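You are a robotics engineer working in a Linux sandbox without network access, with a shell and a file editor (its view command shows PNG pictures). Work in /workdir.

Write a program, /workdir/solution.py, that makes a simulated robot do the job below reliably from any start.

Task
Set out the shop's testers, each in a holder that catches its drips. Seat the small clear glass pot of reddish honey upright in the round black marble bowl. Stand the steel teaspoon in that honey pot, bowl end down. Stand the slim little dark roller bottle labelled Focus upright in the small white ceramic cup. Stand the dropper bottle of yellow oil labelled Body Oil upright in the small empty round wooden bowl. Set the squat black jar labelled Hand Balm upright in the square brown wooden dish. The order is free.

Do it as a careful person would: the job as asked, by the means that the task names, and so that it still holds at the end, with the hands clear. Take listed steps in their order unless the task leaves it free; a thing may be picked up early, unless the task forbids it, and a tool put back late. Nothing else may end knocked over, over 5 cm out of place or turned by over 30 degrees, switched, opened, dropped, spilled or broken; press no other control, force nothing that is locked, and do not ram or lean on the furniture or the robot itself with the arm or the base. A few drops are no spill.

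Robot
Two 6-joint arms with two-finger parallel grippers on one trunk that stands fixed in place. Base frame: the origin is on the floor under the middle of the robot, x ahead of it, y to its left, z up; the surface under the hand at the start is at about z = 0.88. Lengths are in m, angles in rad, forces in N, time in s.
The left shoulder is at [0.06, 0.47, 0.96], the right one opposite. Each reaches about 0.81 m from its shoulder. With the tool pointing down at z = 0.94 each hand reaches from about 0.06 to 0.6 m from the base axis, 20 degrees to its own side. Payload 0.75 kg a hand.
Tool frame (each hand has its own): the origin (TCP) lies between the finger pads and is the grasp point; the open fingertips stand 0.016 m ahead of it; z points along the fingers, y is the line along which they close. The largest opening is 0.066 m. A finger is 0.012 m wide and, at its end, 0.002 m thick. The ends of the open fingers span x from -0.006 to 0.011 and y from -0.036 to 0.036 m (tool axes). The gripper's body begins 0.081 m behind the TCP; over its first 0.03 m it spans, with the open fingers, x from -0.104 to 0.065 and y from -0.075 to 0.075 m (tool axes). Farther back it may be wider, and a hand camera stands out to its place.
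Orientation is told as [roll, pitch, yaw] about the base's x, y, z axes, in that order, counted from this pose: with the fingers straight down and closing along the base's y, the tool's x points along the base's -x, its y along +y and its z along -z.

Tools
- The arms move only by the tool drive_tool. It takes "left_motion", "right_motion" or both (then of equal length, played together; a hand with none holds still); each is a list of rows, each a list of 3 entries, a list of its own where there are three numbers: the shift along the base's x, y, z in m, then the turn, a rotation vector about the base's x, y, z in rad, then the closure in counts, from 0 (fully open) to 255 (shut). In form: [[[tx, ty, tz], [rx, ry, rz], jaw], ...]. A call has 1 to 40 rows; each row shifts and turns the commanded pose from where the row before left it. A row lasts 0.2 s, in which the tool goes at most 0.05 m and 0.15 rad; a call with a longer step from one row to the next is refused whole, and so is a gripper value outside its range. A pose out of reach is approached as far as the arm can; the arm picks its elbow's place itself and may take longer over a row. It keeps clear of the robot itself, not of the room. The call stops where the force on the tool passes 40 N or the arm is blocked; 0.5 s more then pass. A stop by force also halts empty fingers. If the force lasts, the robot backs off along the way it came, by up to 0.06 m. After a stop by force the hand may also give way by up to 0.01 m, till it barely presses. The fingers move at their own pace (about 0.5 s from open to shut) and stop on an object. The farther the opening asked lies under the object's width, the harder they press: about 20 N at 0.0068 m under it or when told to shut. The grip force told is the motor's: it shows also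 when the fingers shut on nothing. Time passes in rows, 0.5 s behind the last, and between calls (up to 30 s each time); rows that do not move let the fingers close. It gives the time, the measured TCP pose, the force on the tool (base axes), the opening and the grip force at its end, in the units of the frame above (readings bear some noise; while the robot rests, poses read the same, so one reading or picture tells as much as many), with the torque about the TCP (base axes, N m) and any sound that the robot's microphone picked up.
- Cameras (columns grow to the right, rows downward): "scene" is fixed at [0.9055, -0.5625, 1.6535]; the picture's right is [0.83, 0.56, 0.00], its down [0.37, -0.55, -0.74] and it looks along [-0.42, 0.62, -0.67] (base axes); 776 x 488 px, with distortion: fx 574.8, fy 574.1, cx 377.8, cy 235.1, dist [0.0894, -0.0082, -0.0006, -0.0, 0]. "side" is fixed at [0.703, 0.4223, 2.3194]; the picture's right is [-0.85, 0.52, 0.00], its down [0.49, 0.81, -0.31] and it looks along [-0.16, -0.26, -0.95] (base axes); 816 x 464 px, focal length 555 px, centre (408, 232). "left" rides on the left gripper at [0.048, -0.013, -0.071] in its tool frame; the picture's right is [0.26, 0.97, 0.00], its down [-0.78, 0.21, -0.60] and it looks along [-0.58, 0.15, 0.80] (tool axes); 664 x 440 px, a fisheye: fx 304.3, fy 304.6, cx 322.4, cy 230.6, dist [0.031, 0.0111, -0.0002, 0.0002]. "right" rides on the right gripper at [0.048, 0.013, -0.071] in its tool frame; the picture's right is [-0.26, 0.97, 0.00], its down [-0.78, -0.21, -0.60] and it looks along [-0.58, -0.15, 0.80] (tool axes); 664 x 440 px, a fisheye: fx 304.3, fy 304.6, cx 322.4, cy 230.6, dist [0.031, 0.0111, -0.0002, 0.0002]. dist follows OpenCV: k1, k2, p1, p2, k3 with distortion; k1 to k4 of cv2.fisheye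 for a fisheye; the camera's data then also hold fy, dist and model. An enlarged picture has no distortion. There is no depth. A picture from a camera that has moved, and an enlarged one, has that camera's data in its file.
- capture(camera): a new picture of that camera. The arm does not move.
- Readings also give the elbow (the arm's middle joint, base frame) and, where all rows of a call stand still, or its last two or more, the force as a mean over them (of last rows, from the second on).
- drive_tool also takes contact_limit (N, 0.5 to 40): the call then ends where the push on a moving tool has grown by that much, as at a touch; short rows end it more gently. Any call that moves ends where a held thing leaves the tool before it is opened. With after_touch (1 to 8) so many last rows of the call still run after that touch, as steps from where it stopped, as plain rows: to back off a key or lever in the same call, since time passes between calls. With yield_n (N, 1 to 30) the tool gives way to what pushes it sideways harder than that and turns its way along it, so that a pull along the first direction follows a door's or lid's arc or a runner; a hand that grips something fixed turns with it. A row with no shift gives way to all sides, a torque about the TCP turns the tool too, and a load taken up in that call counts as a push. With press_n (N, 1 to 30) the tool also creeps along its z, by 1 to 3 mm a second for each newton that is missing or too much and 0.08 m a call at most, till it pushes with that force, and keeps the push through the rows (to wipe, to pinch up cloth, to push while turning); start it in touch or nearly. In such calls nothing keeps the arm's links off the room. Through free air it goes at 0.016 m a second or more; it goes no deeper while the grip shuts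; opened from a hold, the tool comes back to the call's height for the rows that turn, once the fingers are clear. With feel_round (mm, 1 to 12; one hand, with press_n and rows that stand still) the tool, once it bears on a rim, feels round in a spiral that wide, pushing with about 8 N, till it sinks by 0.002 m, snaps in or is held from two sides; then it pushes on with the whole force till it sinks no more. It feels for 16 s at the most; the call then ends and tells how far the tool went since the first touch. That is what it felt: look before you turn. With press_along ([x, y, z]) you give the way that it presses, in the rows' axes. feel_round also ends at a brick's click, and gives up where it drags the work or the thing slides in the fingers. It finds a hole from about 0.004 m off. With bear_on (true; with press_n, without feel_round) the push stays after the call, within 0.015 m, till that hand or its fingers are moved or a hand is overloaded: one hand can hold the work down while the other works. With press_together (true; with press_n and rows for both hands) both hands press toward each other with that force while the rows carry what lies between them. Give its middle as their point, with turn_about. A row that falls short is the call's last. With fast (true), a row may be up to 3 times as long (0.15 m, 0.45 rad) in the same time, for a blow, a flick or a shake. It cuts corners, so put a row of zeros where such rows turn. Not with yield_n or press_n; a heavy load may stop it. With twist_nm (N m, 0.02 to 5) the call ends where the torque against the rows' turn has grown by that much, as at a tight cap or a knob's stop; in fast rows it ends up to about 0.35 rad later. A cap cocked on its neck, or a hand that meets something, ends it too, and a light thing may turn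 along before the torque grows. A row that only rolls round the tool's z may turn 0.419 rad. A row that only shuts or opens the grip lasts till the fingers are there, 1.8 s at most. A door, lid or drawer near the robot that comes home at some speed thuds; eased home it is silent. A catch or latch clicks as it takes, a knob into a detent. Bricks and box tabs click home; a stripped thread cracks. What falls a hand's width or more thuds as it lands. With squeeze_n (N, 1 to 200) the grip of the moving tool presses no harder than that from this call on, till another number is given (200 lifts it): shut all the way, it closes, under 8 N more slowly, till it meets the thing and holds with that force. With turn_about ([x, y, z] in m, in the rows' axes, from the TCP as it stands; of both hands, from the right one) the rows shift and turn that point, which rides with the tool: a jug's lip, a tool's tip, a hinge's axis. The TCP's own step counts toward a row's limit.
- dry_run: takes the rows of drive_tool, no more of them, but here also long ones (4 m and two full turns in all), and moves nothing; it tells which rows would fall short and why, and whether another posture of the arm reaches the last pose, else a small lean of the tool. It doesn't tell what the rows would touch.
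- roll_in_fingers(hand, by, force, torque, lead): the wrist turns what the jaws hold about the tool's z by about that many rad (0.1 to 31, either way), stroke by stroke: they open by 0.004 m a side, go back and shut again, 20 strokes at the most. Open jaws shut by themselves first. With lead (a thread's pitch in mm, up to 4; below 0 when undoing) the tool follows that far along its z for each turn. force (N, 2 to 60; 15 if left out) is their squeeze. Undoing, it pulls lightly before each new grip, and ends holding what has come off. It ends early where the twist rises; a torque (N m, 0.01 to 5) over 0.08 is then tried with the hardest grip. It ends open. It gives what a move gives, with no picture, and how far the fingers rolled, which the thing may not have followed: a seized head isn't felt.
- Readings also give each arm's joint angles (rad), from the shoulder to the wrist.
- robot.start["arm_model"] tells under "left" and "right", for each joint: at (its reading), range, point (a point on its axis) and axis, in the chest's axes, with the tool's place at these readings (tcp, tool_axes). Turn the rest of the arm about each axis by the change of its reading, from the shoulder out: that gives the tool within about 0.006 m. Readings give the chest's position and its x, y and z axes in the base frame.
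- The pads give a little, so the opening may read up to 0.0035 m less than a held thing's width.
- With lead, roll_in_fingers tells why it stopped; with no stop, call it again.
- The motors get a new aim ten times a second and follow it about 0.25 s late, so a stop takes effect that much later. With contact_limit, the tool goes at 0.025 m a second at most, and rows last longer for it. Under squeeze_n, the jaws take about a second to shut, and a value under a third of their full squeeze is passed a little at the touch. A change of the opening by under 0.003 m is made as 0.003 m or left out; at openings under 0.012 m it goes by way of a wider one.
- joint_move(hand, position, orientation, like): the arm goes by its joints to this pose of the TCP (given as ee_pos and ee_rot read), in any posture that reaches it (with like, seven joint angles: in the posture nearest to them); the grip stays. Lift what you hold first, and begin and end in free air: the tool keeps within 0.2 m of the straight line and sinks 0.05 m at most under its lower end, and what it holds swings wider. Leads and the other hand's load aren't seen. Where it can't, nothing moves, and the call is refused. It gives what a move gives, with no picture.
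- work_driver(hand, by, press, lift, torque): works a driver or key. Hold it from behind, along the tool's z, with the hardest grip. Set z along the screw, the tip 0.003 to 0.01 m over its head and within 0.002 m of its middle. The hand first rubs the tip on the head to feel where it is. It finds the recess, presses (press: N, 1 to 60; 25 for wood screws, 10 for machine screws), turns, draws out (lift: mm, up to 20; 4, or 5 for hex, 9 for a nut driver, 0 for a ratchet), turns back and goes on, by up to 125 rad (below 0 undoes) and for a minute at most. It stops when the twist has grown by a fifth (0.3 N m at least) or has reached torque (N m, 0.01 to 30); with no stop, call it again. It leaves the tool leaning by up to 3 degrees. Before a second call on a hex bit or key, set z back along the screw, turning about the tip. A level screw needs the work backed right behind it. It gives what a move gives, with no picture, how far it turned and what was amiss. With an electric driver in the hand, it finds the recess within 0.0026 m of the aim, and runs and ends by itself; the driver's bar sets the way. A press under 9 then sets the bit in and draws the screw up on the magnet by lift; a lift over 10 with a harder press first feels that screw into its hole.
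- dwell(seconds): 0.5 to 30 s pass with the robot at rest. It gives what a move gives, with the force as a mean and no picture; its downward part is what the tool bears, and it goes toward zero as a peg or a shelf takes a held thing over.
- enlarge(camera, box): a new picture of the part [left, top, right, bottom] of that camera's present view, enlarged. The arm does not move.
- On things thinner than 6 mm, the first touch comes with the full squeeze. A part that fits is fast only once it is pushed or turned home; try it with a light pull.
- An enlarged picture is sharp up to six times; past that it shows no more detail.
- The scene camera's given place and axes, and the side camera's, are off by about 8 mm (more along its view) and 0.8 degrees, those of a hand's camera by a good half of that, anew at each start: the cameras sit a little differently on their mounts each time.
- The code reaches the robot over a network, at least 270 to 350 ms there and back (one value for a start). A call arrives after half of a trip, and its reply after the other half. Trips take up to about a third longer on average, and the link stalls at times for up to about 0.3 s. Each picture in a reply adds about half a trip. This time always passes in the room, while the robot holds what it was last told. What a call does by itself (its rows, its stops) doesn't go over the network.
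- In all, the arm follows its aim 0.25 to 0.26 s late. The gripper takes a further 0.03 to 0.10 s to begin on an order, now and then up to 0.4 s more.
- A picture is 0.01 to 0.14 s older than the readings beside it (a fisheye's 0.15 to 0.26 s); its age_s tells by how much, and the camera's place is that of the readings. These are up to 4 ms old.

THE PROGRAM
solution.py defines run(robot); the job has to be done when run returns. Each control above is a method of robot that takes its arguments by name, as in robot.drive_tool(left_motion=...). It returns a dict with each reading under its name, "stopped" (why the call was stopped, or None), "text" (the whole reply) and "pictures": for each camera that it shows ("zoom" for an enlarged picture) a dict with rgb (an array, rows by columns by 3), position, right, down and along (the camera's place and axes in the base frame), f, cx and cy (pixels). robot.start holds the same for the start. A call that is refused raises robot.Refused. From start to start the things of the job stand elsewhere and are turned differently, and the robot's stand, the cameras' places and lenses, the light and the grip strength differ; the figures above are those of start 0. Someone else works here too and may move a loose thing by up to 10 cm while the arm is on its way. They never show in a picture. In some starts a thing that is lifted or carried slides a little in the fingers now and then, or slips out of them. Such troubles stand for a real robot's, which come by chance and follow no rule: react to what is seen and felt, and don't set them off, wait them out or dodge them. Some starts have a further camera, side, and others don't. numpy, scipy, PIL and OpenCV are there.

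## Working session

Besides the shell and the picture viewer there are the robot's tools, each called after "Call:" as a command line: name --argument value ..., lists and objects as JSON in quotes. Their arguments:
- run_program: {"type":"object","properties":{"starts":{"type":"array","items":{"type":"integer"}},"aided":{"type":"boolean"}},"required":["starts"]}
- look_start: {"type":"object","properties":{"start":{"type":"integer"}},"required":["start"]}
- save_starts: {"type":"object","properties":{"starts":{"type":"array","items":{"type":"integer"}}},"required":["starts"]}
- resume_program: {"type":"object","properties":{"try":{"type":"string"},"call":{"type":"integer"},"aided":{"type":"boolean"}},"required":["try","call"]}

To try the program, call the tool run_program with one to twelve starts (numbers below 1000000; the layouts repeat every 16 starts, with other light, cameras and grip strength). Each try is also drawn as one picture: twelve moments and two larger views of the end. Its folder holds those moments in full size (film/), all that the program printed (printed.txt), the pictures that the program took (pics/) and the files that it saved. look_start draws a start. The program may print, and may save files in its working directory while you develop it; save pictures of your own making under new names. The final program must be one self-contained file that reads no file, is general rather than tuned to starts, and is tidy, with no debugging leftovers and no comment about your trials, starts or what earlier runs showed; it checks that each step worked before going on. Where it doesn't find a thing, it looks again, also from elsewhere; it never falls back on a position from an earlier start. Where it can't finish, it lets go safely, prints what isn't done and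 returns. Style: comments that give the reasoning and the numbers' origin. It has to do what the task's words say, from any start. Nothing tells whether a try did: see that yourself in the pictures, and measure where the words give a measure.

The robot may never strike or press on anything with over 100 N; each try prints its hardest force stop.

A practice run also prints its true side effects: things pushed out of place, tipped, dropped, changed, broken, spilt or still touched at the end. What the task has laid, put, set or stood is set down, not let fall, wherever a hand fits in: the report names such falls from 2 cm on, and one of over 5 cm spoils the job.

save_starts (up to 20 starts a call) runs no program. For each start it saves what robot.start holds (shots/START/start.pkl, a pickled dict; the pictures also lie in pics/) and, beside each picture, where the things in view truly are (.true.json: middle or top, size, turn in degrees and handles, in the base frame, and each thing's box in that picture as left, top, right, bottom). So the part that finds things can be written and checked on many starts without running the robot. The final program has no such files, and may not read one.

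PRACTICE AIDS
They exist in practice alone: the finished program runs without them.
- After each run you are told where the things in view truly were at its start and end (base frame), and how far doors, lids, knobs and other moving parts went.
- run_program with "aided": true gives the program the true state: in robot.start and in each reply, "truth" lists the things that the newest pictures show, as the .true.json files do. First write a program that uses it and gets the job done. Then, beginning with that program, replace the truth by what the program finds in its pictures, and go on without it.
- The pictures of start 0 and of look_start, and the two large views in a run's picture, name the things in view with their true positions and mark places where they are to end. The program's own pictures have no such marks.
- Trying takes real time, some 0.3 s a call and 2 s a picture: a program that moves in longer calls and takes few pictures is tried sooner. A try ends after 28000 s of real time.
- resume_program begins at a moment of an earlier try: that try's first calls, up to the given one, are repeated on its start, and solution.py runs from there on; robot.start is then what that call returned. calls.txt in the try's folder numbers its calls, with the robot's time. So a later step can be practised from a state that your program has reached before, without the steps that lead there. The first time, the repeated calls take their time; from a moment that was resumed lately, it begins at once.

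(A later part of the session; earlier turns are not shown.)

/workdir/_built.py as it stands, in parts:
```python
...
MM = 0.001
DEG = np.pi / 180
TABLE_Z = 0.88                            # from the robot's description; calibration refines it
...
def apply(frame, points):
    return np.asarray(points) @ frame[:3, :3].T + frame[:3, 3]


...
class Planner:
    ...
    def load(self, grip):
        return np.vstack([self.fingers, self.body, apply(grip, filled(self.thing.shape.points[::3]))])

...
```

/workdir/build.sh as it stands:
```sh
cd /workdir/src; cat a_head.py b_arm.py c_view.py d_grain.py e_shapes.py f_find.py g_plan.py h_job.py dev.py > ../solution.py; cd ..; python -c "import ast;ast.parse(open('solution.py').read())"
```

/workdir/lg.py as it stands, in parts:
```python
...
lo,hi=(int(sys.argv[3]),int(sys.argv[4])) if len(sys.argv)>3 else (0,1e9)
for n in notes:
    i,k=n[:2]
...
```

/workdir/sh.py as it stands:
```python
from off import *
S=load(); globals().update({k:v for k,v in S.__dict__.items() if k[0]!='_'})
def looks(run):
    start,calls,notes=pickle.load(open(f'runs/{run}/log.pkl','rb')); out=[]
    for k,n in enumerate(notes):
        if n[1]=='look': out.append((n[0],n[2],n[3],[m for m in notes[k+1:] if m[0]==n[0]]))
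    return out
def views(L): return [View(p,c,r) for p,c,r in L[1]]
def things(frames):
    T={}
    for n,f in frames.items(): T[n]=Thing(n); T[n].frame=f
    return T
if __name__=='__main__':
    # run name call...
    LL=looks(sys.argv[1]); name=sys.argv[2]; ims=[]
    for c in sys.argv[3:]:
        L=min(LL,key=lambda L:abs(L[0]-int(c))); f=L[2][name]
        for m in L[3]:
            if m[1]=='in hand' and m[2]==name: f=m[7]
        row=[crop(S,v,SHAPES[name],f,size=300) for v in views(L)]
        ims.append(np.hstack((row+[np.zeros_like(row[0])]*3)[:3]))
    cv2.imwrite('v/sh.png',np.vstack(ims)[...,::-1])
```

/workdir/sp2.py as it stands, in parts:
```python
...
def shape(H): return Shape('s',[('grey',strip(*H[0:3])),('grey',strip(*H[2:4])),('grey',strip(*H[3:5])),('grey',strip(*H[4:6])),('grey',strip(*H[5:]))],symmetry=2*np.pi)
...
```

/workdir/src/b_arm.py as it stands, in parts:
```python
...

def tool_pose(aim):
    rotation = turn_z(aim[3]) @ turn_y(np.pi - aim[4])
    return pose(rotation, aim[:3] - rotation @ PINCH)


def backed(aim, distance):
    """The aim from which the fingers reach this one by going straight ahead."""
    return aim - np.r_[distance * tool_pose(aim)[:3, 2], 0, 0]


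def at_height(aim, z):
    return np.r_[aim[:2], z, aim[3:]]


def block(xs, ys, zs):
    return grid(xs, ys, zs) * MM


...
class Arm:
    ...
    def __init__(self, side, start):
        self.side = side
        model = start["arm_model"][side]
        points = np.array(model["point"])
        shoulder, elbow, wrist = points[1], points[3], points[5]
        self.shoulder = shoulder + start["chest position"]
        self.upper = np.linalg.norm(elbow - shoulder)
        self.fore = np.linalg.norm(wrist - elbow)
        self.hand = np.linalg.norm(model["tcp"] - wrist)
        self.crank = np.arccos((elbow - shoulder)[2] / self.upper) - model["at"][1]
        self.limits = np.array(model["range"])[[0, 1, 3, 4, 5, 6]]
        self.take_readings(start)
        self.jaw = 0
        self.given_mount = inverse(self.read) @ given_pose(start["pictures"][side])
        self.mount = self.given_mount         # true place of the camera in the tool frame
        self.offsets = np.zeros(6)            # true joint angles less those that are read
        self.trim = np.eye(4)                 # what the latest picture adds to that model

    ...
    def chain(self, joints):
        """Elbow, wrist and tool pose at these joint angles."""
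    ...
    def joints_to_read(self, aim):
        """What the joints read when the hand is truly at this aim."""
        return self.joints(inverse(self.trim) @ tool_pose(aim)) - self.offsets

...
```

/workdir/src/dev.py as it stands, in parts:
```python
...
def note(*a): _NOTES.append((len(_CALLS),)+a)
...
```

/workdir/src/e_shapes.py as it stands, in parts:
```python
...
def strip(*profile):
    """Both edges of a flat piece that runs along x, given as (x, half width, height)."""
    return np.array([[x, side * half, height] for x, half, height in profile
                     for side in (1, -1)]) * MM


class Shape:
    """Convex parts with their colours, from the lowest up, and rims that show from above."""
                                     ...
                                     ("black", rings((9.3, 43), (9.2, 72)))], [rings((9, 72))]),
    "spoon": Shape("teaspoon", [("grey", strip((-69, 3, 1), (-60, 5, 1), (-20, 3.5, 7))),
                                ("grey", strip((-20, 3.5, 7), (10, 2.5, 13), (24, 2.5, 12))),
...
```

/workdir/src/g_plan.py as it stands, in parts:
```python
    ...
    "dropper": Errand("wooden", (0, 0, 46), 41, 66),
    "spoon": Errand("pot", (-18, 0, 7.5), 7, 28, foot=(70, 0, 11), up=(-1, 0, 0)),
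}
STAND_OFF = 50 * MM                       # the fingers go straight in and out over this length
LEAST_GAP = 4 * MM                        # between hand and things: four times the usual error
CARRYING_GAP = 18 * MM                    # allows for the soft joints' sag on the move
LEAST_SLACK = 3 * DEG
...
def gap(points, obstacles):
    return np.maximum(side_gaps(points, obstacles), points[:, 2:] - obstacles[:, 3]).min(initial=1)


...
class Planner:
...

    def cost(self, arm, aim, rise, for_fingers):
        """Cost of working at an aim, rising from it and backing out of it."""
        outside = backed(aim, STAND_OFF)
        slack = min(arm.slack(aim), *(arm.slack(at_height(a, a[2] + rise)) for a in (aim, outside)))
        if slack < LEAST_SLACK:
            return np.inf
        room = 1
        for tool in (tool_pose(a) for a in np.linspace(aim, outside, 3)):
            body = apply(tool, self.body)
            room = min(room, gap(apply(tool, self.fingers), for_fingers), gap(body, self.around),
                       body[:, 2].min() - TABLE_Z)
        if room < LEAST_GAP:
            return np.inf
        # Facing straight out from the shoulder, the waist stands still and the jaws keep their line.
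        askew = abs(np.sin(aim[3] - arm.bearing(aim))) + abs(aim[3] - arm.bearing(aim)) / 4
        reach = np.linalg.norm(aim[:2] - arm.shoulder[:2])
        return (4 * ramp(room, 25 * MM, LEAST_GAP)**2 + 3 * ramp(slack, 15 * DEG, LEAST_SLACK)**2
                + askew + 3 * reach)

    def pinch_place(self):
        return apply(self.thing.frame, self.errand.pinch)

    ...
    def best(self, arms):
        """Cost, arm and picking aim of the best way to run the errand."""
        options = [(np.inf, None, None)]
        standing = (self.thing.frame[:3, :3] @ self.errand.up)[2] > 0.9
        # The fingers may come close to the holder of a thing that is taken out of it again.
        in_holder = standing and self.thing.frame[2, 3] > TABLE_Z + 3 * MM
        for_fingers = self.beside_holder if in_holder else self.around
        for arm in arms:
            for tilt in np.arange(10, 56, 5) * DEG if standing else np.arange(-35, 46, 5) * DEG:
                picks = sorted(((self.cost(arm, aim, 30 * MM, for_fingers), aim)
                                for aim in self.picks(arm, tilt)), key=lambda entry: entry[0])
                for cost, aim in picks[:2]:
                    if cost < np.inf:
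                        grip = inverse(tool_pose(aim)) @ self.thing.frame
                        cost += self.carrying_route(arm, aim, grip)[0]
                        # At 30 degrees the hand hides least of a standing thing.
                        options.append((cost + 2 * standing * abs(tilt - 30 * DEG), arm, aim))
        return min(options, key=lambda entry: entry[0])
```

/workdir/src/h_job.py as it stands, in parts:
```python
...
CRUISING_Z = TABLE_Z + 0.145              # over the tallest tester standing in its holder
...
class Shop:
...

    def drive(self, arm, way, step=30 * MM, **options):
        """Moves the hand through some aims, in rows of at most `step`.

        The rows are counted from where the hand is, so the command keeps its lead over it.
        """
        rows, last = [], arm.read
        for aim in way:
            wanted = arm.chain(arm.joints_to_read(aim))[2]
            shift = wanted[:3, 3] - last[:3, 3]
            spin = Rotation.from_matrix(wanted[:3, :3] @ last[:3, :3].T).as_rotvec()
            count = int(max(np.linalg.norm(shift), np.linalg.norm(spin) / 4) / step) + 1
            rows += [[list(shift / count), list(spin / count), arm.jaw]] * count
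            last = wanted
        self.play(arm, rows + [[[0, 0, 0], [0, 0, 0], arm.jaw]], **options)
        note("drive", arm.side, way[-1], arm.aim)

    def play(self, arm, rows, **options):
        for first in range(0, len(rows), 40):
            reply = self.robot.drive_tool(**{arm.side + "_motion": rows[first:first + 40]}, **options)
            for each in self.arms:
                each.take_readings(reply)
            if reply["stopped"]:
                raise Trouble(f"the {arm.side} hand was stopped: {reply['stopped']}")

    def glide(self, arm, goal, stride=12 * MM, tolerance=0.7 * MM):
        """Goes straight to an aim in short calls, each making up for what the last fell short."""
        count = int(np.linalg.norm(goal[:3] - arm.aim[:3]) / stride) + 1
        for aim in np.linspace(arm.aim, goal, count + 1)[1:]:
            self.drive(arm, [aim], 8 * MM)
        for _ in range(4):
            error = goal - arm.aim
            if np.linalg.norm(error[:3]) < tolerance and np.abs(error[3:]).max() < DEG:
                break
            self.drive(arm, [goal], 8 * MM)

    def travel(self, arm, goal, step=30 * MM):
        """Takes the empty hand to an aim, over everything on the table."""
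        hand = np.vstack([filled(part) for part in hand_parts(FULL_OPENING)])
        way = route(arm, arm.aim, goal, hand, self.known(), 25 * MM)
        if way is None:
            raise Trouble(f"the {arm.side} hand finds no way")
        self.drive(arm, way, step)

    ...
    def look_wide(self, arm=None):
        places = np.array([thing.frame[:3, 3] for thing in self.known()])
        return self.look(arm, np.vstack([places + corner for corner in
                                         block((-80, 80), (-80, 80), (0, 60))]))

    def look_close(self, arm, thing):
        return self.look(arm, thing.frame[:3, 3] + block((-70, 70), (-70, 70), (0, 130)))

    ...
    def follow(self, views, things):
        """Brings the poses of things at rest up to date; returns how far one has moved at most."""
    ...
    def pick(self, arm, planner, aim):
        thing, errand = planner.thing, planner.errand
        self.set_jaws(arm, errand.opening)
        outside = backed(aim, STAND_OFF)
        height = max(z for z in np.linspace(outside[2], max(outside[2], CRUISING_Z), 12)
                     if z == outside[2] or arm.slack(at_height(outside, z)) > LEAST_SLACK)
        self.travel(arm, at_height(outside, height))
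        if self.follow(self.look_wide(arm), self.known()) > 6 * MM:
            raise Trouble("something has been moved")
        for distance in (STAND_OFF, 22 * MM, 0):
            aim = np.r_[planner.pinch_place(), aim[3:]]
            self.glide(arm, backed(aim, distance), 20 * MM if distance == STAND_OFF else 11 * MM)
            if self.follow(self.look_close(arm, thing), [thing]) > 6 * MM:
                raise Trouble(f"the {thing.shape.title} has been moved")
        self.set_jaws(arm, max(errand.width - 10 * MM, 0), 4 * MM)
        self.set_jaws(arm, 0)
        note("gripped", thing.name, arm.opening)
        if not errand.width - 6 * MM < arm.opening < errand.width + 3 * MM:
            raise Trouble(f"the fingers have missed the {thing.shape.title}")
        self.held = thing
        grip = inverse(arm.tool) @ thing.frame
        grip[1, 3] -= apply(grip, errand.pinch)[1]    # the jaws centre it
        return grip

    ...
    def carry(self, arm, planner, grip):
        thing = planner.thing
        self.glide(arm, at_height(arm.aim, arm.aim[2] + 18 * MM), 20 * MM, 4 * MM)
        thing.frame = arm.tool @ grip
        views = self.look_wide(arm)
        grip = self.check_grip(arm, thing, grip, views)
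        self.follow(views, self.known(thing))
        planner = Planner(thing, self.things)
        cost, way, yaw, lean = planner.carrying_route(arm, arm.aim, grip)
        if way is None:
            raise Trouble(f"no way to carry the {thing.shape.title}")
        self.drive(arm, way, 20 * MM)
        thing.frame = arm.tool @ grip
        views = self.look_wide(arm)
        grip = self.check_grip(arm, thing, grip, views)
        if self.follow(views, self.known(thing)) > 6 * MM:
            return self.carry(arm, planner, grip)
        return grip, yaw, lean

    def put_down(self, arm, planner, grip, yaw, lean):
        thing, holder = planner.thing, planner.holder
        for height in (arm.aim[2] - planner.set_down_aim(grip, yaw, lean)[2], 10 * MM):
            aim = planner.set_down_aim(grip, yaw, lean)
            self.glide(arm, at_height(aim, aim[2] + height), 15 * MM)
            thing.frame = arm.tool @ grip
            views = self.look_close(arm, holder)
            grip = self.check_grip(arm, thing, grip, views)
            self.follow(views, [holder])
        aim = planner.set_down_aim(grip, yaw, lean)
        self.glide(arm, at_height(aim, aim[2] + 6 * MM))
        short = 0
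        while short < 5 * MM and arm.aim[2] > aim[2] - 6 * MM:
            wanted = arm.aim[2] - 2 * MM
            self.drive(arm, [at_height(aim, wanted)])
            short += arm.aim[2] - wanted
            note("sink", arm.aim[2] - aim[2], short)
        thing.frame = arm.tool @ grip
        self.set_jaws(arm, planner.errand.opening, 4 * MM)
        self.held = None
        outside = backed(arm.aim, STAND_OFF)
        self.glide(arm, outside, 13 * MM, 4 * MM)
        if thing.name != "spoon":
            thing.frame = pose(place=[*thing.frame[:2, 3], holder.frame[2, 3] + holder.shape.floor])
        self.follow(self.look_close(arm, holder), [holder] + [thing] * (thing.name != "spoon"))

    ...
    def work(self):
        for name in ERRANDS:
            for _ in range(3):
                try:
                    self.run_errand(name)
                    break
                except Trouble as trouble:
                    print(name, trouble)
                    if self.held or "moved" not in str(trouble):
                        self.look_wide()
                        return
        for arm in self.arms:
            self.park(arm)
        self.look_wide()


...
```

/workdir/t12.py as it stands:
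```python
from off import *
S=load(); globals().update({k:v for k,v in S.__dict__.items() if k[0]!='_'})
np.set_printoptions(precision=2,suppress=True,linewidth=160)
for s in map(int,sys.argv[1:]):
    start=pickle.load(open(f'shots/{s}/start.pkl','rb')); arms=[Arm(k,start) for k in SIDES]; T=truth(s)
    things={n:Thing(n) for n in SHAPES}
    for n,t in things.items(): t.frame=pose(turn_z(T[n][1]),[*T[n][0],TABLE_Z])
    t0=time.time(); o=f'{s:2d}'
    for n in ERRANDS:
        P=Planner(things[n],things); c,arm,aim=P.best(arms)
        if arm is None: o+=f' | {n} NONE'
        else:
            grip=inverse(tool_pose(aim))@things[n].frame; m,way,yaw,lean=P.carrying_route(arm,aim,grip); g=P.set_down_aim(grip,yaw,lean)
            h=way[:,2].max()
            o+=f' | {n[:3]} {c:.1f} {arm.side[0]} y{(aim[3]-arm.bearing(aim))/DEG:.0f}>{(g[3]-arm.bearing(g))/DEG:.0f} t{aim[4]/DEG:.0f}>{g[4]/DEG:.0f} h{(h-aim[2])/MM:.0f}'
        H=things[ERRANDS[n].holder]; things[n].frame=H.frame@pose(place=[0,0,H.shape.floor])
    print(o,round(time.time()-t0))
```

```bash
cd /workdir; python - <<'E'
def sub(f,a,b,n=1):
    s=open('src/'+f).read(); assert s.count(a)>=1,(f,a); open('src/'+f,'w').write(s.replace(a,b))
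def cut(f,a,b,new):
    s=open('src/'+f).read(); i=s.index(a); j=s.index(b,i) if b else len(s); open('src/'+f,'w').write(s[:i]+new+s[j:])
open('ed.py','w').write('''def sub(f,a,b):
    s=open('src/'+f).read(); assert s.count(a)>=1,(f,a); open('src/'+f,'w').write(s.replace(a,b))
def cut(f,a,b,new):
    s=open('src/'+f).read(); i=s.index(a); j=s.index(b,i) if b else len(s); open('src/'+f,'w').write(s[:i]+new+s[j:])
''')
cut('e_shapes.py','    "spoon": Shape','}\n','''    "spoon": Shape("teaspoon", [("grey", strip((-69, 3, 3.5), (-65, 4.7, 2), (-48, 4.7, 1.2))),
                                ("grey", strip((-48, 4.7, 1.2), (-18, 3.5, 6.8), (16, 2.3, 13))),
                                ("grey", strip((16, 2.3, 13), (26, 3.5, 11))),
                                ("grey", strip((26, 3.5, 11), (33, 11, 10), (44, 15, 9),
                                               (56, 13.5, 8.5), (66, 9, 9.5), (71, 3, 9.7),
                                               (60, 6, 2), (47, 6.5, 1), (34, 5, 4)))],
                   symmetry=2 * np.pi),
''')
cut('b_arm.py','def backed','def at_height','')
sub('b_arm.py','''

def tool_pose''','''# Friction holds a joint till its command leads it by this much (from the waist to the wrist).
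# At the shoulder, a change of direction would otherwise cost the hand 15 mm of its way.
PLAY = np.array([0.1, 0.88, 0.32, 0, 0, 0]) * DEG


def tool_pose''')
sub('b_arm.py','''        self.jaw = 0
''','''        self.jaw = 0
        self.lead = np.zeros(6)               # where the command stands within each joint's play
''')
sub('g_plan.py','STAND_OFF = 50 * MM                       # the fingers go straight in and out over this length\n','')
sub('g_plan.py','(-18, 0, 7.5), 7, 28, foot=(70, 0, 11)','(-18, 0, 6.5), 7, 28, foot=(71, 0, 9)')
cut('g_plan.py','    def cost(self','        if room < LEAST_GAP','''    def cost(self, arm, aim, rise, for_fingers):
        """Cost of working at an aim and of going straight up and down over it by `rise`."""
        slack = min(arm.slack(aim), arm.slack(raised(aim, rise)))
        if slack < LEAST_SLACK:
            return np.inf
        fingers, body = (apply(tool_pose(aim), points) for points in (self.fingers, self.body))
        room = min(gap(fingers, for_fingers), gap(body, self.around), body[:, 2].min() - TABLE_Z)
''')
sub('g_plan.py','self.cost(arm, aim, 30 * MM, for_fingers)','self.cost(arm, aim, rise, for_fingers)')
sub('g_plan.py','''        for arm in arms:
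            for tilt''','''        rise = apply(self.thing.frame, self.thing.shape.points)[:, 2].max() + 40 * MM \\
            - self.pinch_place()[2]
        for arm in arms:
            for tilt''')
sub('b_arm.py','def block(','''def raised(aim, rise):
    return at_height(aim, aim[2] + rise)


def block(''')
cut('h_job.py','    def drive(self','    def play(','''    def drive(self, arm, way, step=30 * MM, **options):
        """Moves the hand through some aims, in rows of at most `step`.

        The rows are counted from where the hand is, so the command keeps its lead over it.
        Before a joint turns back, its command first crosses the play.
        """
        start = joints = arm.joints(arm.read)
        lead, commands = arm.lead, []
        for aim in way:
            wanted = arm.joints_to_read(aim)
            needed = np.where(np.abs(wanted - joints) > 0.1 * DEG, np.sign(wanted - joints) * PLAY, lead)
            if np.abs(needed - lead).max() > 0.3 * DEG:
                commands.append(joints + needed - arm.lead)
            joints, lead = wanted, needed
            commands.append(joints + lead - arm.lead)
        rows, last = [], arm.read
        for command in commands:
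            tool = arm.chain(command)[2]
            shift = tool[:3, 3] - last[:3, 3]
            spin = Rotation.from_matrix(tool[:3, :3] @ last[:3, :3].T).as_rotvec()
            count = int(max(np.linalg.norm(shift), np.linalg.norm(spin) / 4) / step) + 1
            rows += [[list(shift / count), list(spin / count), arm.jaw]] * count
            last = tool
        self.play(arm, rows + [[[0, 0, 0], [0, 0, 0], arm.jaw]], **options)
        reached = arm.joints(arm.read)
        stuck = np.abs(reached - start) < 0.1 * DEG
        arm.lead = np.clip(lead + stuck * (joints - reached), -PLAY, PLAY)
        note("drive", arm.side, way[-1], arm.aim)

''')
sub('h_job.py','self.play(','self.send(');sub('h_job.py','def play(','def send(')
sub('h_job.py','stride=12 * MM, tolerance=0.7 * MM','stride=15 * MM, tolerance=1.2 * MM')
cut('h_job.py','        for _ in range(4):\n            error','    def travel','''        for _ in range(3):
            # The height matters least, and a small change of it is the hardest to make.
            if np.linalg.norm((goal - arm.aim)[:3] * [1, 1, 0.5]) < tolerance:
                break
            self.drive(arm, [goal], 8 * MM)

''')
cut('h_job.py','        outside = backed(aim, STAND_OFF)\n        height','        if self.follow(self.look_wide(arm)','''        top = apply(thing.frame, thing.shape.points)[:, 2].max()
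        height = max((z for z in np.linspace(top + 30 * MM, max(top + 30 * MM, CRUISING_Z), 12)
                      if arm.slack(at_height(aim, z)) > LEAST_SLACK), default=top + 30 * MM)
        self.travel(arm, at_height(aim, height))
''')
cut('h_job.py','        for distance in (STAND_OFF','            if self.follow(self.look_close(arm, thing)','''        for height in (min(top + 15 * MM, aim[2] + 50 * MM), aim[2]):
            aim = np.r_[planner.pinch_place(), aim[3:]]
            self.glide(arm, at_height(aim, height), 12 * MM if height == aim[2] else 25 * MM)
''')
cut('h_job.py','        outside = backed(arm.aim, STAND_OFF)','        if thing.name != "spoon":','''        top = apply(thing.frame, thing.shape.points)[:, 2].max()
        self.glide(arm, at_height(arm.aim, top + 15 * MM), tolerance=4 * MM)
''')
sub('h_job.py','at_height(arm.aim, arm.aim[2] + 18 * MM)','raised(arm.aim, 18 * MM)')
sub('h_job.py','at_height(aim, aim[2] + height)','raised(aim, height)')
sub('h_job.py','at_height(aim, aim[2] + 6 * MM)','raised(aim, 6 * MM)')
sub('h_job.py','short < 5 * MM','short < 4 * MM')
E
sh build.sh; (python t12.py 0 1 2 3 4 5 6 7 > /tmp/a.txt &  python t12.py 8 9 10 11 12 13 14 15 > /tmp/b.txt; wait); cat /tmp/a.txt /tmp/b.txt | cut -d'|' -f1,2,6
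```

```text
 0 | pot 4.7 l y30>0 t30>30 h60 | spo 7.9 r y-143>0 t-25>55 h184 8
 1 | pot 5.6 l y40>0 t40>40 h69 | spo 7.6 l y149>0 t-20>53 h181 7
 2 | pot 4.8 r y0>0 t35>35 h60 | spo 7.4 r y-60>-0 t-15>51 h177 9
 3 | pot 4.9 r y0>0 t35>35 h60 | spo 7.5 r y-71>0 t-15>51 h177 9
 4 | pot 5.4 l y50>0 t30>30 h60 | spo 7.2 r y8>-14 t0>66 h177 9
 5 | pot 5.6 l y90>0 t30>30 h60 | spo 7.5 l y-16>-29 t5>71 h177 9
 6 | pot 5.2 r y0>0 t40>40 h60 | spo 7.3 l y152>0 t-20>53 h181 9
 7 | pot 5.5 l y70>0 t30>30 h60 | spo 7.8 r y-162>15 t-15>65 h184 9
 8 | pot 5.3 l y20>0 t30>30 h60 | spo 7.3 l y-29>29 t5>71 h177 9
 9 | pot 5.3 l y70>0 t30>30 h60 | spo 7.4 l y-116>0 t-20>46 h177 10
10 | pot 5.2 l y60>0 t30>30 h60 | spo 7.2 r y6>165 t15>-58 h181 8
11 | pot 5.0 r y0>0 t40>40 h60 | spo 7.6 r y125>0 t-20>53 h181 8
12 | pot 6.2 l y70>0 t40>40 h68 | spo 7.7 l y-7>-165 t25>-55 h184 8
13 | pot 4.9 r y0>0 t40>40 h60 | spo 6.6 r y27>0 t-20>53 h181 9
14 | pot 5.0 l y0>0 t35>35 h60 | spo 6.7 r y17>-0 t-15>51 h177 9
15 | pot 4.7 r y0>0 t35>35 h60 | spo 7.1 r y-34>-14 t-10>56 h177 7
```

Call:
run_program --starts '[1,3,4,5,6,7]'

```text
start 1: the program ran to its end; ended at 515 s after 312 calls; force stops 0; side effects: none; picture: runs/006_start1/film.png
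truly, at the start (base frame, m): glass honey pot middle [0.413, 0.142, 0.914], turned 8.0 degrees; black marble bowl top [0.612, 0.137, 0.899], turned -161.0 degrees; roller bottle middle [0.43, -0.02, 0.909], turned -90.0 degrees; cup top [0.574, -0.057, 0.885], turned 36.0 degrees; dropper bottle middle [0.44, 0.23, 0.923], turned -90.0 degrees; small bowl top [0.56, 0.323, 0.887], turned -18.0 degrees; hand balm jar middle [0.41, -0.13, 0.899], turned -90.0 degrees; square wooden dish top [0.424, -0.221, 0.886], turned -29.0 degrees; teaspoon middle [0.367, -0.01, 0.887], turned -87.0 degrees; honey pot top [0.413, 0.142, 0.885], turned 8.0 degrees; carved pedestal tray middle [0.911, 0.341, 0.984], turned -120.0 degrees; small black cap middle [0.43, -0.02, 0.94], turned -90.0 degrees; salve jar lid middle [0.41, -0.13, 0.915], turned -90.0 degrees; dropper cap middle [0.44, 0.23, 0.944], turned -90.0 degrees; square wooden dish middle [0.424, -0.221, 0.89], turned -29.0 degrees; white ceramic cup middle [0.574, -0.057, 0.9], turned 36.0 degrees
truly, at the end (base frame, m): glass honey pot middle [0.615, 0.135, 0.933], turned -25.0 degrees; black marble bowl top [0.612, 0.137, 0.899], turned -161.0 degrees; roller bottle middle [0.572, -0.057, 0.914], turned -91.0 degrees; cup top [0.572, -0.058, 0.885], turned 36.0 degrees; dropper bottle middle [0.561, 0.324, 0.93], turned -81.0 degrees; small bowl top [0.56, 0.323, 0.887], turned -18.0 degrees; hand balm jar middle [0.424, -0.22, 0.905], turned -150.0 degrees; square wooden dish top [0.423, -0.219, 0.886], turned -29.0 degrees; teaspoon middle [0.633, 0.125, 0.959], turned 152.0 degrees; honey pot top [0.615, 0.135, 0.904], turned -25.0 degrees; carved pedestal tray middle [0.911, 0.341, 0.984], turned -120.0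 degrees; salve jar lid middle [0.424, -0.22, 0.921], turned -150.0 degrees; square wooden dish middle [0.423, -0.219, 0.89], turned -29.0 degrees
truly, parts that move: kitchen scale tare button slides from 0 (shut) to 2 (open) mm: -0 at the start, -0 to -0 on the way, -0 at the end

start 3: the program ran to its end; ended at 521 s after 310 calls; force stops 0; side effects: none; picture: runs/006_start3/film.png
truly, at the start (base frame, m): glass honey pot middle [0.334, -0.022, 0.914], turned 86.0 degrees; black marble bowl top [0.512, -0.008, 0.899], turned -10.0 degrees; roller bottle middle [0.33, -0.17, 0.909], turned -90.0 degrees; cup top [0.455, -0.22, 0.885], turned 152.0 degrees; dropper bottle middle [0.34, 0.08, 0.923], turned -90.0 degrees; small bowl top [0.429, 0.17, 0.887], turned -83.0 degrees; hand balm jar middle [0.31, -0.28, 0.899], turned -90.0 degrees; square wooden dish top [0.482, -0.333, 0.886], turned -104.0 degrees; teaspoon middle [0.316, -0.111, 0.887], turned 161.0 degrees; honey pot top [0.334, -0.022, 0.885], turned 86.0 degrees; carved pedestal tray middle [0.811, 0.191, 0.984], turned -120.0 degrees; dropper cap middle [0.34, 0.08, 0.944], turned -90.0 degrees; small black cap middle [0.33, -0.17, 0.94], turned -90.0 degrees; salve jar lid middle [0.31, -0.28, 0.915], turned -90.0 degrees; white ceramic cup middle [0.455, -0.22, 0.9], turned 152.0 degrees; square wooden dish middle [0.482, -0.333, 0.89], turned -104.0 degrees
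truly, at the end (base frame, m): glass honey pot middle [0.514, -0.007, 0.933], turned 79.0 degrees; black marble bowl top [0.512, -0.008, 0.899], turned -10.0 degrees; roller bottle middle [0.456, -0.219, 0.914], turned -126.0 degrees; cup top [0.455, -0.22, 0.885], turned 152.0 degrees; dropper bottle middle [0.43, 0.168, 0.93], turned -74.0 degrees; small bowl top [0.429, 0.17, 0.887], turned -83.0 degrees; hand balm jar middle [0.483, -0.333, 0.905], turned -110.0 degrees; square wooden dish top [0.482, -0.333, 0.886], turned -104.0 degrees; teaspoon middle [0.529, 0.008, 0.959], turned -134.0 degrees; honey pot top [0.514, -0.007, 0.904], turned 79.0 degrees; carved pedestal tray middle [0.811, 0.191, 0.984], turned -120.0 degrees; dropper cap middle [0.43, 0.168, 0.951], turned -74.0 degrees; small black cap middle [0.456, -0.219, 0.945], turned -126.0 degrees; small wooden bowl middle [0.429, 0.17, 0.901], turned -83.0 degrees; white ceramic cup middle [0.455, -0.22, 0.9], turned 152.0 degrees; salve jar lid middle [0.483, -0.333, 0.921], turned -110.0 degrees

start 4: the program ran to its end; ended at 503 s after 310 calls; force stops 0; side effects: none; picture: runs/006_start4/film.png
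truly, at the start (base frame, m): glass honey pot middle [0.364, 0.015, 0.914], turned 52.0 degrees; black marble bowl top [0.512, 0.056, 0.899], turned 69.0 degrees; roller bottle middle [0.33, -0.12, 0.909], turned -90.0 degrees; cup top [0.417, -0.146, 0.885], turned 96.0 degrees; dropper bottle middle [0.34, 0.13, 0.923], turned -90.0 degrees; small bowl top [0.385, 0.236, 0.887], turned -34.0 degrees; hand balm jar middle [0.31, -0.23, 0.899], turned -90.0 degrees; square wooden dish top [0.468, -0.35, 0.886], turned -11.0 degrees; teaspoon middle [0.271, -0.04, 0.887], turned -108.0 degrees; honey pot top [0.364, 0.015, 0.885], turned 52.0 degrees; carved pedestal tray middle [0.811, 0.241, 0.984], turned -120.0 degrees; dropper cap middle [0.34, 0.13, 0.944], turned -90.0 degrees; salve jar lid middle [0.31, -0.23, 0.915], turned -90.0 degrees; small black cap middle [0.33, -0.12, 0.94], turned -90.0 degrees; white ceramic cup middle [0.417, -0.146, 0.9], turned 96.0 degrees; square wooden dish middle [0.468, -0.35, 0.89], turned -11.0 degrees
truly, at the end (base frame, m): glass honey pot middle [0.516, 0.055, 0.933], turned 16.0 degrees; black marble bowl top [0.512, 0.056, 0.899], turned 70.0 degrees; roller bottle middle [0.416, -0.146, 0.914], turned -101.0 degrees; cup top [0.417, -0.146, 0.885], turned 96.0 degrees; dropper bottle middle [0.387, 0.235, 0.93], turned -59.0 degrees; small bowl top [0.385, 0.236, 0.887], turned -34.0 degrees; hand balm jar middle [0.468, -0.35, 0.905], turned -118.0 degrees; square wooden dish top [0.468, -0.35, 0.886], turned -11.0 degrees; teaspoon middle [0.536, 0.062, 0.959], turned -165.0 degrees; honey pot top [0.516, 0.055, 0.904], turned 16.0 degrees; carved pedestal tray middle [0.811, 0.241, 0.984], turned -120.0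 degrees; dropper cap middle [0.387, 0.235, 0.951], turned -59.0 degrees; small wooden bowl middle [0.385, 0.236, 0.901], turned -34.0 degrees; small black cap middle [0.416, -0.146, 0.945], turned -101.0 degrees; white ceramic cup middle [0.417, -0.146, 0.9], turned 96.0 degrees; salve jar lid middle [0.468, -0.35, 0.921], turned -118.0 degrees
truly, parts that move: right pine drawer slides from 0 (shut) to 100 (open) mm: 90 at the start, 90 to 90 on the way, 90 at the end

start 5: the program ran to its end; ended at 550 s after 336 calls; force stops 0; side effects: none; picture: runs/006_start5/film.png
truly, at the start (base frame, m): glass honey pot middle [0.337, 0.05, 0.914], turned -22.0 degrees; black marble bowl top [0.493, 0.047, 0.899], turned 43.0 degrees; roller bottle middle [0.33, -0.12, 0.909], turned -90.0 degrees; cup top [0.464, -0.153, 0.885], turned 8.0 degrees; dropper bottle middle [0.34, 0.13, 0.923], turned -90.0 degrees; small bowl top [0.378, 0.251, 0.887], turned 22.0 degrees; hand balm jar middle [0.31, -0.23, 0.899], turned -90.0 degrees; square wooden dish top [0.428, -0.275, 0.886], turned -55.0 degrees; teaspoon middle [0.261, -0.023, 0.887], turned 96.0 degrees; honey pot top [0.337, 0.05, 0.885], turned -22.0 degrees; carved pedestal tray middle [0.811, 0.241, 0.984], turned -120.0 degrees; dropper cap middle [0.34, 0.13, 0.944], turned -90.0 degrees; small black cap middle [0.33, -0.12, 0.94], turned -90.0 degrees; salve jar lid middle [0.31, -0.23, 0.915], turned -90.0 degrees; small wooden bowl middle [0.378, 0.251, 0.901], turned 22.0 degrees; black marble bowl middle [0.493, 0.047, 0.902], turned 43.0 degrees
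truly, at the end (base frame, m): glass honey pot middle [0.493, 0.048, 0.933], turned -100.0 degrees; black marble bowl top [0.493, 0.047, 0.899], turned 43.0 degrees; roller bottle middle [0.463, -0.152, 0.914], turned -105.0 degrees; cup top [0.464, -0.153, 0.885], turned 8.0 degrees; dropper bottle middle [0.379, 0.251, 0.93], turned -74.0 degrees; small bowl top [0.378, 0.251, 0.887], turned 22.0 degrees; hand balm jar middle [0.429, -0.275, 0.905], turned -106.0 degrees; square wooden dish top [0.428, -0.275, 0.886], turned -55.0 degrees; teaspoon middle [0.498, 0.027, 0.959], turned 103.0 degrees; honey pot top [0.493, 0.048, 0.904], turned -100.0 degrees; carved pedestal tray middle [0.811, 0.241, 0.984], turned -120.0 degrees; dropper cap middle [0.379, 0.251, 0.951], turned -74.0 degrees; small wooden bowl middle [0.378, 0.251, 0.901], turned 22.0 degrees; salve jar lid middle [0.429, -0.275, 0.921], turned -106.0 degrees; small black cap middle [0.463, -0.152, 0.945], turned -105.0 degrees; square wooden dish middle [0.428, -0.275, 0.89], turned -55.0 degrees
spoon something has been moved

start 6: the program ran to its end; ended at 522 s after 307 calls; force stops 0; side effects: none; picture: runs/006_start6/film.png
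truly, at the start (base frame, m): glass honey pot middle [0.362, 0.04, 0.914], turned -134.0 degrees; black marble bowl top [0.513, 0.009, 0.899], turned 165.0 degrees; roller bottle middle [0.33, -0.12, 0.909], turned -90.0 degrees; cup top [0.439, -0.158, 0.885], turned -6.0 degrees; dropper bottle middle [0.34, 0.13, 0.923], turned -90.0 degrees; small bowl top [0.429, 0.263, 0.887], turned -58.0 degrees; hand balm jar middle [0.31, -0.23, 0.899], turned -90.0 degrees; square wooden dish top [0.398, -0.392, 0.886], turned -97.0 degrees; teaspoon middle [0.269, 0.018, 0.887], turned -92.0 degrees; honey pot top [0.362, 0.04, 0.885], turned -134.0 degrees; carved pedestal tray middle [0.811, 0.241, 0.984], turned -120.0 degrees; dropper cap middle [0.34, 0.13, 0.944], turned -90.0 degrees; salve jar lid middle [0.31, -0.23, 0.915], turned -90.0 degrees; small black cap middle [0.33, -0.12, 0.94], turned -90.0 degrees; white ceramic cup middle [0.439, -0.158, 0.9], turned -6.0 degrees; square wooden dish middle [0.398, -0.392, 0.89], turned -97.0 degrees
truly, at the end (base frame, m): glass honey pot middle [0.513, 0.008, 0.933], turned -146.0 degrees; black marble bowl top [0.513, 0.009, 0.899], turned 165.0 degrees; roller bottle middle [0.44, -0.159, 0.914], turned -105.0 degrees; cup top [0.439, -0.159, 0.885], turned -7.0 degrees; dropper bottle middle [0.43, 0.263, 0.93], turned -68.0 degrees; small bowl top [0.429, 0.263, 0.887], turned -58.0 degrees; hand balm jar middle [0.399, -0.393, 0.905], turned -121.0 degrees; square wooden dish top [0.398, -0.392, 0.886], turned -97.0 degrees; teaspoon middle [0.527, -0.007, 0.959], turned 135.0 degrees; honey pot top [0.513, 0.008, 0.904], turned -146.0 degrees; carved pedestal tray middle [0.811, 0.241, 0.984], turned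 -120.0 degrees; black marble bowl middle [0.513, 0.009, 0.902], turned 165.0 degrees; small black cap middle [0.44, -0.159, 0.945], turned -105.0 degrees; white ceramic cup middle [0.439, -0.159, 0.9], turned -7.0 degrees; white quartz chip middle [0.716, 0.168, 1.076], turned -120.0 degrees; dropper bottle middle [0.741, 0.156, 1.098], turned -140.0 degrees
Traceback (most recent call last):
  File "solution.py", line 1378, in run
    try: _run(_Rec(robot))
         ~~~~^^^^^^^^^^^^^
  File "solution.py", line 1359, in run
    shop.work()
    ~~~~~~~~~^^
  File "solution.py", line 1352, in work
    self.park(arm)
    ~~~~~~~~~^^^^^
  File "solution.py", line 1120, in park
    self.travel(arm, aim)
    ~~~~~~~~~~~^^^^^^^^^^
  File "solution.py", line 1114, in travel
    raise Trouble(f"the {arm.side} hand finds no way")
<run_path>.Trouble: the left hand finds no way
Traceback (most recent call last):
  File "solution.py", line 1378, in run
    try: _run(_Rec(robot))
         ~~~~^^^^^^^^^^^^^
  File "solution.py", line 1359, in run
    shop.work()
    ~~~~~~~~~^^
  File "solution.py", line 1352, in work
    self.park(arm)
    ~~~~~~~~~^^^^^
  File "solution.py", line 1120, in park
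    self.travel(arm, aim)
    ~~~~~~~~~~~^^^^^^^^^^
  File "solution.py", line 1114, in travel
    raise Trouble(f"the {arm.side} hand finds no way")
<run_path>.Trouble: the left hand finds no way

start 7: the program ran to its end; ended at 545 s after 311 calls; force stops 0; side effects: none; picture: runs/006_start7/film.png
truly, at the start (base frame, m): glass honey pot middle [0.359, 0.029, 0.914], turned 50.0 degrees; black marble bowl top [0.499, 0.064, 0.899], turned 100.0 degrees; roller bottle middle [0.33, -0.12, 0.909], turned -90.0 degrees; cup top [0.469, -0.127, 0.885], turned -179.0 degrees; dropper bottle middle [0.34, 0.13, 0.923], turned -90.0 degrees; small bowl top [0.412, 0.272, 0.887], turned -153.0 degrees; hand balm jar middle [0.31, -0.23, 0.899], turned -90.0 degrees; square wooden dish top [0.469, -0.258, 0.886], turned 143.0 degrees; teaspoon middle [0.278, -0.048, 0.887], turned 80.0 degrees; honey pot top [0.359, 0.029, 0.885], turned 50.0 degrees; carved pedestal tray middle [0.811, 0.241, 0.984], turned -120.0 degrees; small black cap middle [0.33, -0.12, 0.94], turned -90.0 degrees; dropper cap middle [0.34, 0.13, 0.944], turned -90.0 degrees; salve jar lid middle [0.31, -0.23, 0.915], turned -90.0 degrees; white ceramic cup middle [0.469, -0.127, 0.9], turned -179.0 degrees; square wooden dish middle [0.469, -0.258, 0.89], turned 143.0 degrees
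truly, at the end (base frame, m): glass honey pot middle [0.499, 0.064, 0.933], turned -8.0 degrees; black marble bowl top [0.499, 0.064, 0.899], turned 100.0 degrees; roller bottle middle [0.47, -0.125, 0.914], turned -118.0 degrees; cup top [0.469, -0.127, 0.885], turned -179.0 degrees; dropper bottle middle [0.413, 0.272, 0.93], turned -59.0 degrees; small bowl top [0.412, 0.272, 0.887], turned -153.0 degrees; hand balm jar middle [0.47, -0.257, 0.905], turned -106.0 degrees; square wooden dish top [0.469, -0.258, 0.886], turned 143.0 degrees; teaspoon middle [0.517, 0.075, 0.959], turned -148.0 degrees; honey pot top [0.499, 0.064, 0.904], turned -8.0 degrees; carved pedestal tray middle [0.811, 0.241, 0.984], turned -120.0 degrees; dropper cap middle [0.413, 0.272, 0.951], turned -59.0 degrees; small wooden bowl middle [0.412, 0.272, 0.901], turned -153.0 degrees; small black cap middle [0.47, -0.125, 0.945], turned -118.0 degrees; salve jar lid middle [0.47, -0.257, 0.921], turned -106.0 degrees; white ceramic cup middle [0.469, -0.127, 0.9], turned -179.0 degrees
```

```bash
cd /workdir; cat > sm.py <<'E'
import pickle,sys,glob,numpy as np
np.set_printoptions(precision=0,suppress=True,linewidth=200)
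for d in sorted(glob.glob(f'runs/{sys.argv[1]}*/log.pkl')):
    start,calls,notes=pickle.load(open(d,'rb')); print(d.split('/')[1],'side' in start['pictures'],end='')
    for n in notes:
        k=n[1]
        if k=='gripped': print(f'\n  {n[0]} {n[2][:3]} {n[3]*1e3:.1f}',end='')
        if k=='in hand': print(f' | {n[3]*1e3:.1f} q{n[4]:.2f} {n[5][0]*1e3:.0f},{n[5][2]*1e3:.0f},{np.degrees(n[6]):.0f}',end='')
        if k=='searched': print(f' [{n[0]} search {n[2]} {n[3]:.2f}]',end='')
        if k=='sink' and not (notes[notes.index(n)+2][1]=='sink'): print(f' sink {n[2]*1e3:.1f}',end='')
    print()
E
sed -i 's/for n in notes:/for ix,n in enumerate(notes):/; s/notes\[notes.index(n)+2\]/notes[ix+2]/' sm.py; python sm.py 006
```

```text
006_start1 True
  49 pot 60.1 | 59.8 q0.53 -1,-1,-3 | 59.8 q0.28 2,-3,-1 | 59.8 q0.32 -1,2,-0 | 59.8 q0.39 1,-3,1 sink 5.8
  99 jar 45.4 | 45.4 q0.69 -1,-0,-1 | 45.4 q0.97 0,-0,1 | 45.4 q0.98 0,0,-1 | 45.4 q1.02 -0,0,-0 sink 0.6
  153 rol 18.1 | 18.1 q0.94 -2,-0,-0 | 18.1 q0.86 0,-0,-0 | 18.1 q0.77 0,1,1 | 18.1 q0.73 -0,0,0 sink 1.4
  210 dro 38.9 | 37.6 q0.92 8,12,-0 | 37.6 q0.88 1,-1,-1 | 37.6 q0.76 -0,1,0 | 37.6 q0.84 1,-1,-0 sink 1.1
  266 spo 6.3 | 6.3 q0.92 0,-2,-2 | 6.1 q0.45 -3,-4,-5 | 6.1 q0.44 1,4,2 | 6.1 q0.44 -0,1,-2 sink -1.1 [309 search pot 0.00]
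006_start3 True
  49 pot 59.3 | 59.3 q0.59 0,-1,0 | 58.0 q0.25 1,1,0 | 58.0 q0.26 0,-0,-1 | 58.0 q0.35 -0,0,-0 sink 4.2
  99 jar 45.1 | 45.1 q0.76 -1,-0,-0 | 45.1 q0.95 0,-0,-1 | 45.1 q0.97 -0,0,0 | 45.1 q0.97 0,-0,0 sink 0.5
  154 rol 17.0 | 17.0 q0.90 0,1,-2 | 17.0 q0.82 -1,-2,3 | 17.0 q0.85 1,1,-1 | 17.0 q0.92 0,-0,0 sink -0.4
  209 dro 39.6 | 39.6 q0.76 -1,1,0 | 39.6 q1.00 -0,-0,0 | 39.6 q1.03 1,0,-0 | 39.6 q1.06 0,0,-0 sink -0.4
  265 spo 6.6 | 6.6 q0.84 -0,-0,0 | 6.6 q0.41 -0,1,-1 | 6.6 q0.33 2,0,-1 [281 search pot 0.00] | 6.6 q0.44 -2,-0,-1 [289 search pot 0.00] sink -4.4 [307 search pot 0.00]
006_start4 True
  49 pot 60.5 | 60.5 q0.53 -2,-2,-1 | 60.5 q0.38 1,1,-2 | 60.5 q0.38 0,-0,-1 | 60.5 q0.34 1,0,2 sink 6.8
  103 jar 45.6 | 45.6 q0.88 -2,-0,1 | 45.6 q0.72 0,-0,-1 | 45.6 q0.80 -0,-0,-0 | 45.6 q0.85 -0,-0,1 sink 0.7
  157 rol 18.0 | 18.0 q0.95 -1,1,-2 | 18.0 q0.83 -1,-0,0 | 18.0 q0.91 -0,-0,1 | 18.0 q0.82 -1,-1,0 sink 1.2
  212 dro 38.4 | 38.4 q0.77 -1,-1,0 | 38.4 q0.87 -0,0,-0 | 38.4 q0.89 0,-0,-0 | 38.4 q0.94 0,1,-0 sink 0.1
  269 spo 6.1 | 6.1 q0.59 -1,0,1 | 6.1 q0.44 -0,-1,0 | 6.1 q0.43 1,-1,-0 | 6.1 q0.54 -1,1,-0 [291 search pot 0.00] sink 1.7 [307 search pot 0.00]
006_start5 True
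  50 pot 60.5 | 60.5 q0.63 -0,-0,0 | 60.5 q0.29 -0,-1,-3 | 60.5 q0.33 1,2,1 | 60.5 q0.30 -0,-1,-0 sink -0.5
  114 jar 45.5 | 45.5 q0.88 -2,-0,1 | 45.5 q0.90 0,-0,0 | 45.5 q0.88 0,-0,-0 | 45.5 q0.93 0,-0,-0 sink 0.6
  165 rol 17.9 | 17.9 q0.87 0,0,1 | 17.9 q0.80 -2,-1,-1 | 17.9 q0.81 -0,-0,0 | 17.9 q0.80 0,-0,0 | 17.9 q0.76 0,-0,-1 | 17.9 q0.77 -0,0,0 sink 1.8
  225 dro 39.8 | 39.8 q0.88 -1,1,-0 | 39.8 q1.05 0,-1,0 | 39.8 q0.95 0,-0,-0 | 39.8 q1.03 0,-0,0 sink 0.2
  289 spo 6.7 | 6.7 q0.84 -0,0,0 | 6.7 q0.63 0,-2,-1 | 6.7 q0.42 4,2,0 [303 search pot 0.00] | 6.7 q0.53 -4,0,-0 [314 search pot 0.00] sink -6.4 [333 search pot 0.00]
006_start6 True
  49 pot 60.7 | 60.7 q0.55 -2,-1,-1 | 60.7 q0.25 0,1,3 | 60.7 q0.24 0,1,0 | 60.7 q0.36 0,0,0 sink 0.2
  105 jar 45.6 | 45.6 q0.86 -1,-1,1 | 45.6 q0.92 0,0,-2 | 45.6 q0.94 -0,0,1 | 45.6 q0.94 0,0,-1 sink 0.2
  159 rol 18.1 | 18.1 q0.88 0,1,-0 | 18.1 q0.75 0,0,0 | 18.1 q0.81 -2,-2,-0 | 18.1 q0.78 1,3,0 sink -1.0
  214 dro 39.9 | 39.9 q0.89 -2,-0,0 | 39.9 q0.91 0,-0,0 | 39.9 q1.00 0,-0,-0 | 39.9 q0.98 1,1,-1 sink 0.3
  269 spo 6.8 | 6.7 q0.93 2,-1,0 | 6.7 q0.28 5,-6,-7 [278 search pot 0.00] | 6.7 q0.27 -0,-4,-5 | 6.7 q0.36 2,-0,-3 [290 search pot 0.00] sink -6.0 [307 search pot 0.00]
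006_start7 True
  52 pot 57.4 | 57.4 q0.64 -0,1,1 | 57.4 q0.38 1,-1,-5 | 57.4 q0.35 0,1,2 | 57.4 q0.31 -1,-1,-2 sink -0.0
  109 jar 45.5 | 45.5 q0.91 -0,-0,1 | 45.5 q0.92 0,-0,-2 | 45.5 q0.86 0,0,0 | 45.5 q0.86 0,-0,2 sink 0.5
  161 rol 17.8 | 17.8 q0.85 1,0,-1 | 17.8 q0.72 -2,-1,2 | 17.8 q0.81 -0,0,-0 | 17.8 q0.73 2,1,-0 sink -1.1
  217 dro 39.9 | 38.1 q0.56 8,13,2 | 38.1 q0.75 1,5,-0 | 38.1 q0.71 0,0,0 | 38.1 q0.81 -0,-0,-0 sink 0.1
  272 spo 6.6 | 6.6 q0.77 -1,-0,2 | 6.6 q0.22 -4,-6,2 | 6.6 q0.39 5,6,6 | 6.6 q0.50 -3,1,2 [293 search pot 0.00] sink 2.6 [308 search pot 0.00]
```

```bash
cd /workdir; python lg.py 006_start1 drive,sink,gripped 30 90
```

```text
32 drv l 25 [ 415.  138. 1029.] err [-2.8  1.8 -4.1] [-0.5  0.1] F [-9. 12. -4.]
36 drv l 5 [ 414.  139. 1001.] err [-0.5  0.8  1. ] [ 0.3 -0.1] F [ 1. -2.  7.]
37 drv l 5 [415. 139. 978.] err [0.3 0.4 0.6] [-0.2  0.1] F [ 0. -2.  6.]
38 drv l 4 [416. 138. 954.] err [0.  0.8 0.1] [ 0.3 -0.1] F [ 1. -1.  6.]
42 drv l 3 [416. 139. 941.] err [ 0.7 -0.2  1.3] [0.1 0.1] F [ 1. -2.  6.]
43 drv l 3 [415. 139. 930.] err [ 0.9 -0.5  0.4] [-0.   0.1] F [ 0. -3.  5.]
44 drv l 3 [415. 138. 918.] err [-0.4  0.5 -0.4] [ 0.1 -0.2] F [ 1. -0.  6.]
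49 gripped pot 0.0601
50 drv l 7 [414. 138. 934.] err [-1.4 -0.  -5.4] [-0.3 -0.5] F [  1.  -0. -12.]
54 drv l 25 [614. 131. 975.] err [-0.3 -1.8 -8. ] [ 0.4 -1.2] F [-23.  13.  -7.]
58 drv l 3 [617. 130. 965.] err [0.2 0.3 0. ] [-0.3 -0.2] F [-22.  14.  -6.]
62 drv l 4 [616. 130. 954.] err [-1.3 -0.1 -1. ] [-0.1 -0.3] F [ 4. -3.  4.]
63 drv l 3 [615. 130. 943.] err [0.  0.7 1.1] [ 0.2 -0.1] F [ 4. -1.  4.]
67 drv l 5 [618. 129. 937.] err [ 1.8 -0.5  0.8] [-0.   0.3] F [ 19. -10.   1.]
68 drv l 2 [618. 129. 937.] err [ 1.5 -0.4  0.6] [0.1 0.4] F [17. -9. -1.]
69 drv l 2 [618. 129. 937.] err [-0.1 -0.5 -0.3] [-0.3  0.2] F [ 22. -11.  -1.]
70 drv l 3 [618. 129. 935.] err [-0.2 -0.4  2.1] [-0.3  0.2] F [ 3. -2.  2.]
70 sink 5.8 2.1
71 drv l 2 [618. 129. 935.] err [-0.3 -0.3  2. ] [-0.1  0.2] F [ 6. -4.  5.]
71 sink 5.8 4.1
73 drv l 7 [617. 128. 951.] err [-2.1  0.7 -8. ] [ 0.4 -0.8] F [ 0. -1. -9.]
74 drv l 4 [617. 128. 965.] err [ 1.2 -1.5 -1. ] [-0.1  0. ] F [ 1. -2. -8.]
75 drv l 3 [617. 128. 979.] err [ 0.8 -1.1  0.1] [-0.1  0. ] F [  0.  -1. -10.]
79 drv l 25 [ 120.  200. 1100.] err [ 1.9 -2.1 26.3] [-0.1  1.2] F [ 3. -7. -0.]
81 drv r 24 [ 409. -134. 1029.] err [-1.  -3.5 -1.5] [-0.4 -0. ] F [-14.  -8.  -5.]
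85 drv r 5 [ 408. -137. 1005.] err [-0.1  1.1  0.8] [0.2 0.2] F [2. 1. 6.]
86 drv r 5 [ 408. -136.  982.] err [-0.   0.4 -0.2] [0.2 0. ] F [ 2. -0.  7.]
87 drv r 4 [ 408. -135.  958.] err [-1.1  0.2 -1. ] [ 0.1 -0.1] F [2. 0. 5.]
88 drv r 4 [ 409. -134.  935.] err [-0.4  0.3  1.6] [0.  0.1] F [1. 1. 6.]
```

```bash
cd /workdir; python sh.py 006_start4 pot 53 57 65
```

```text
(no output)
```

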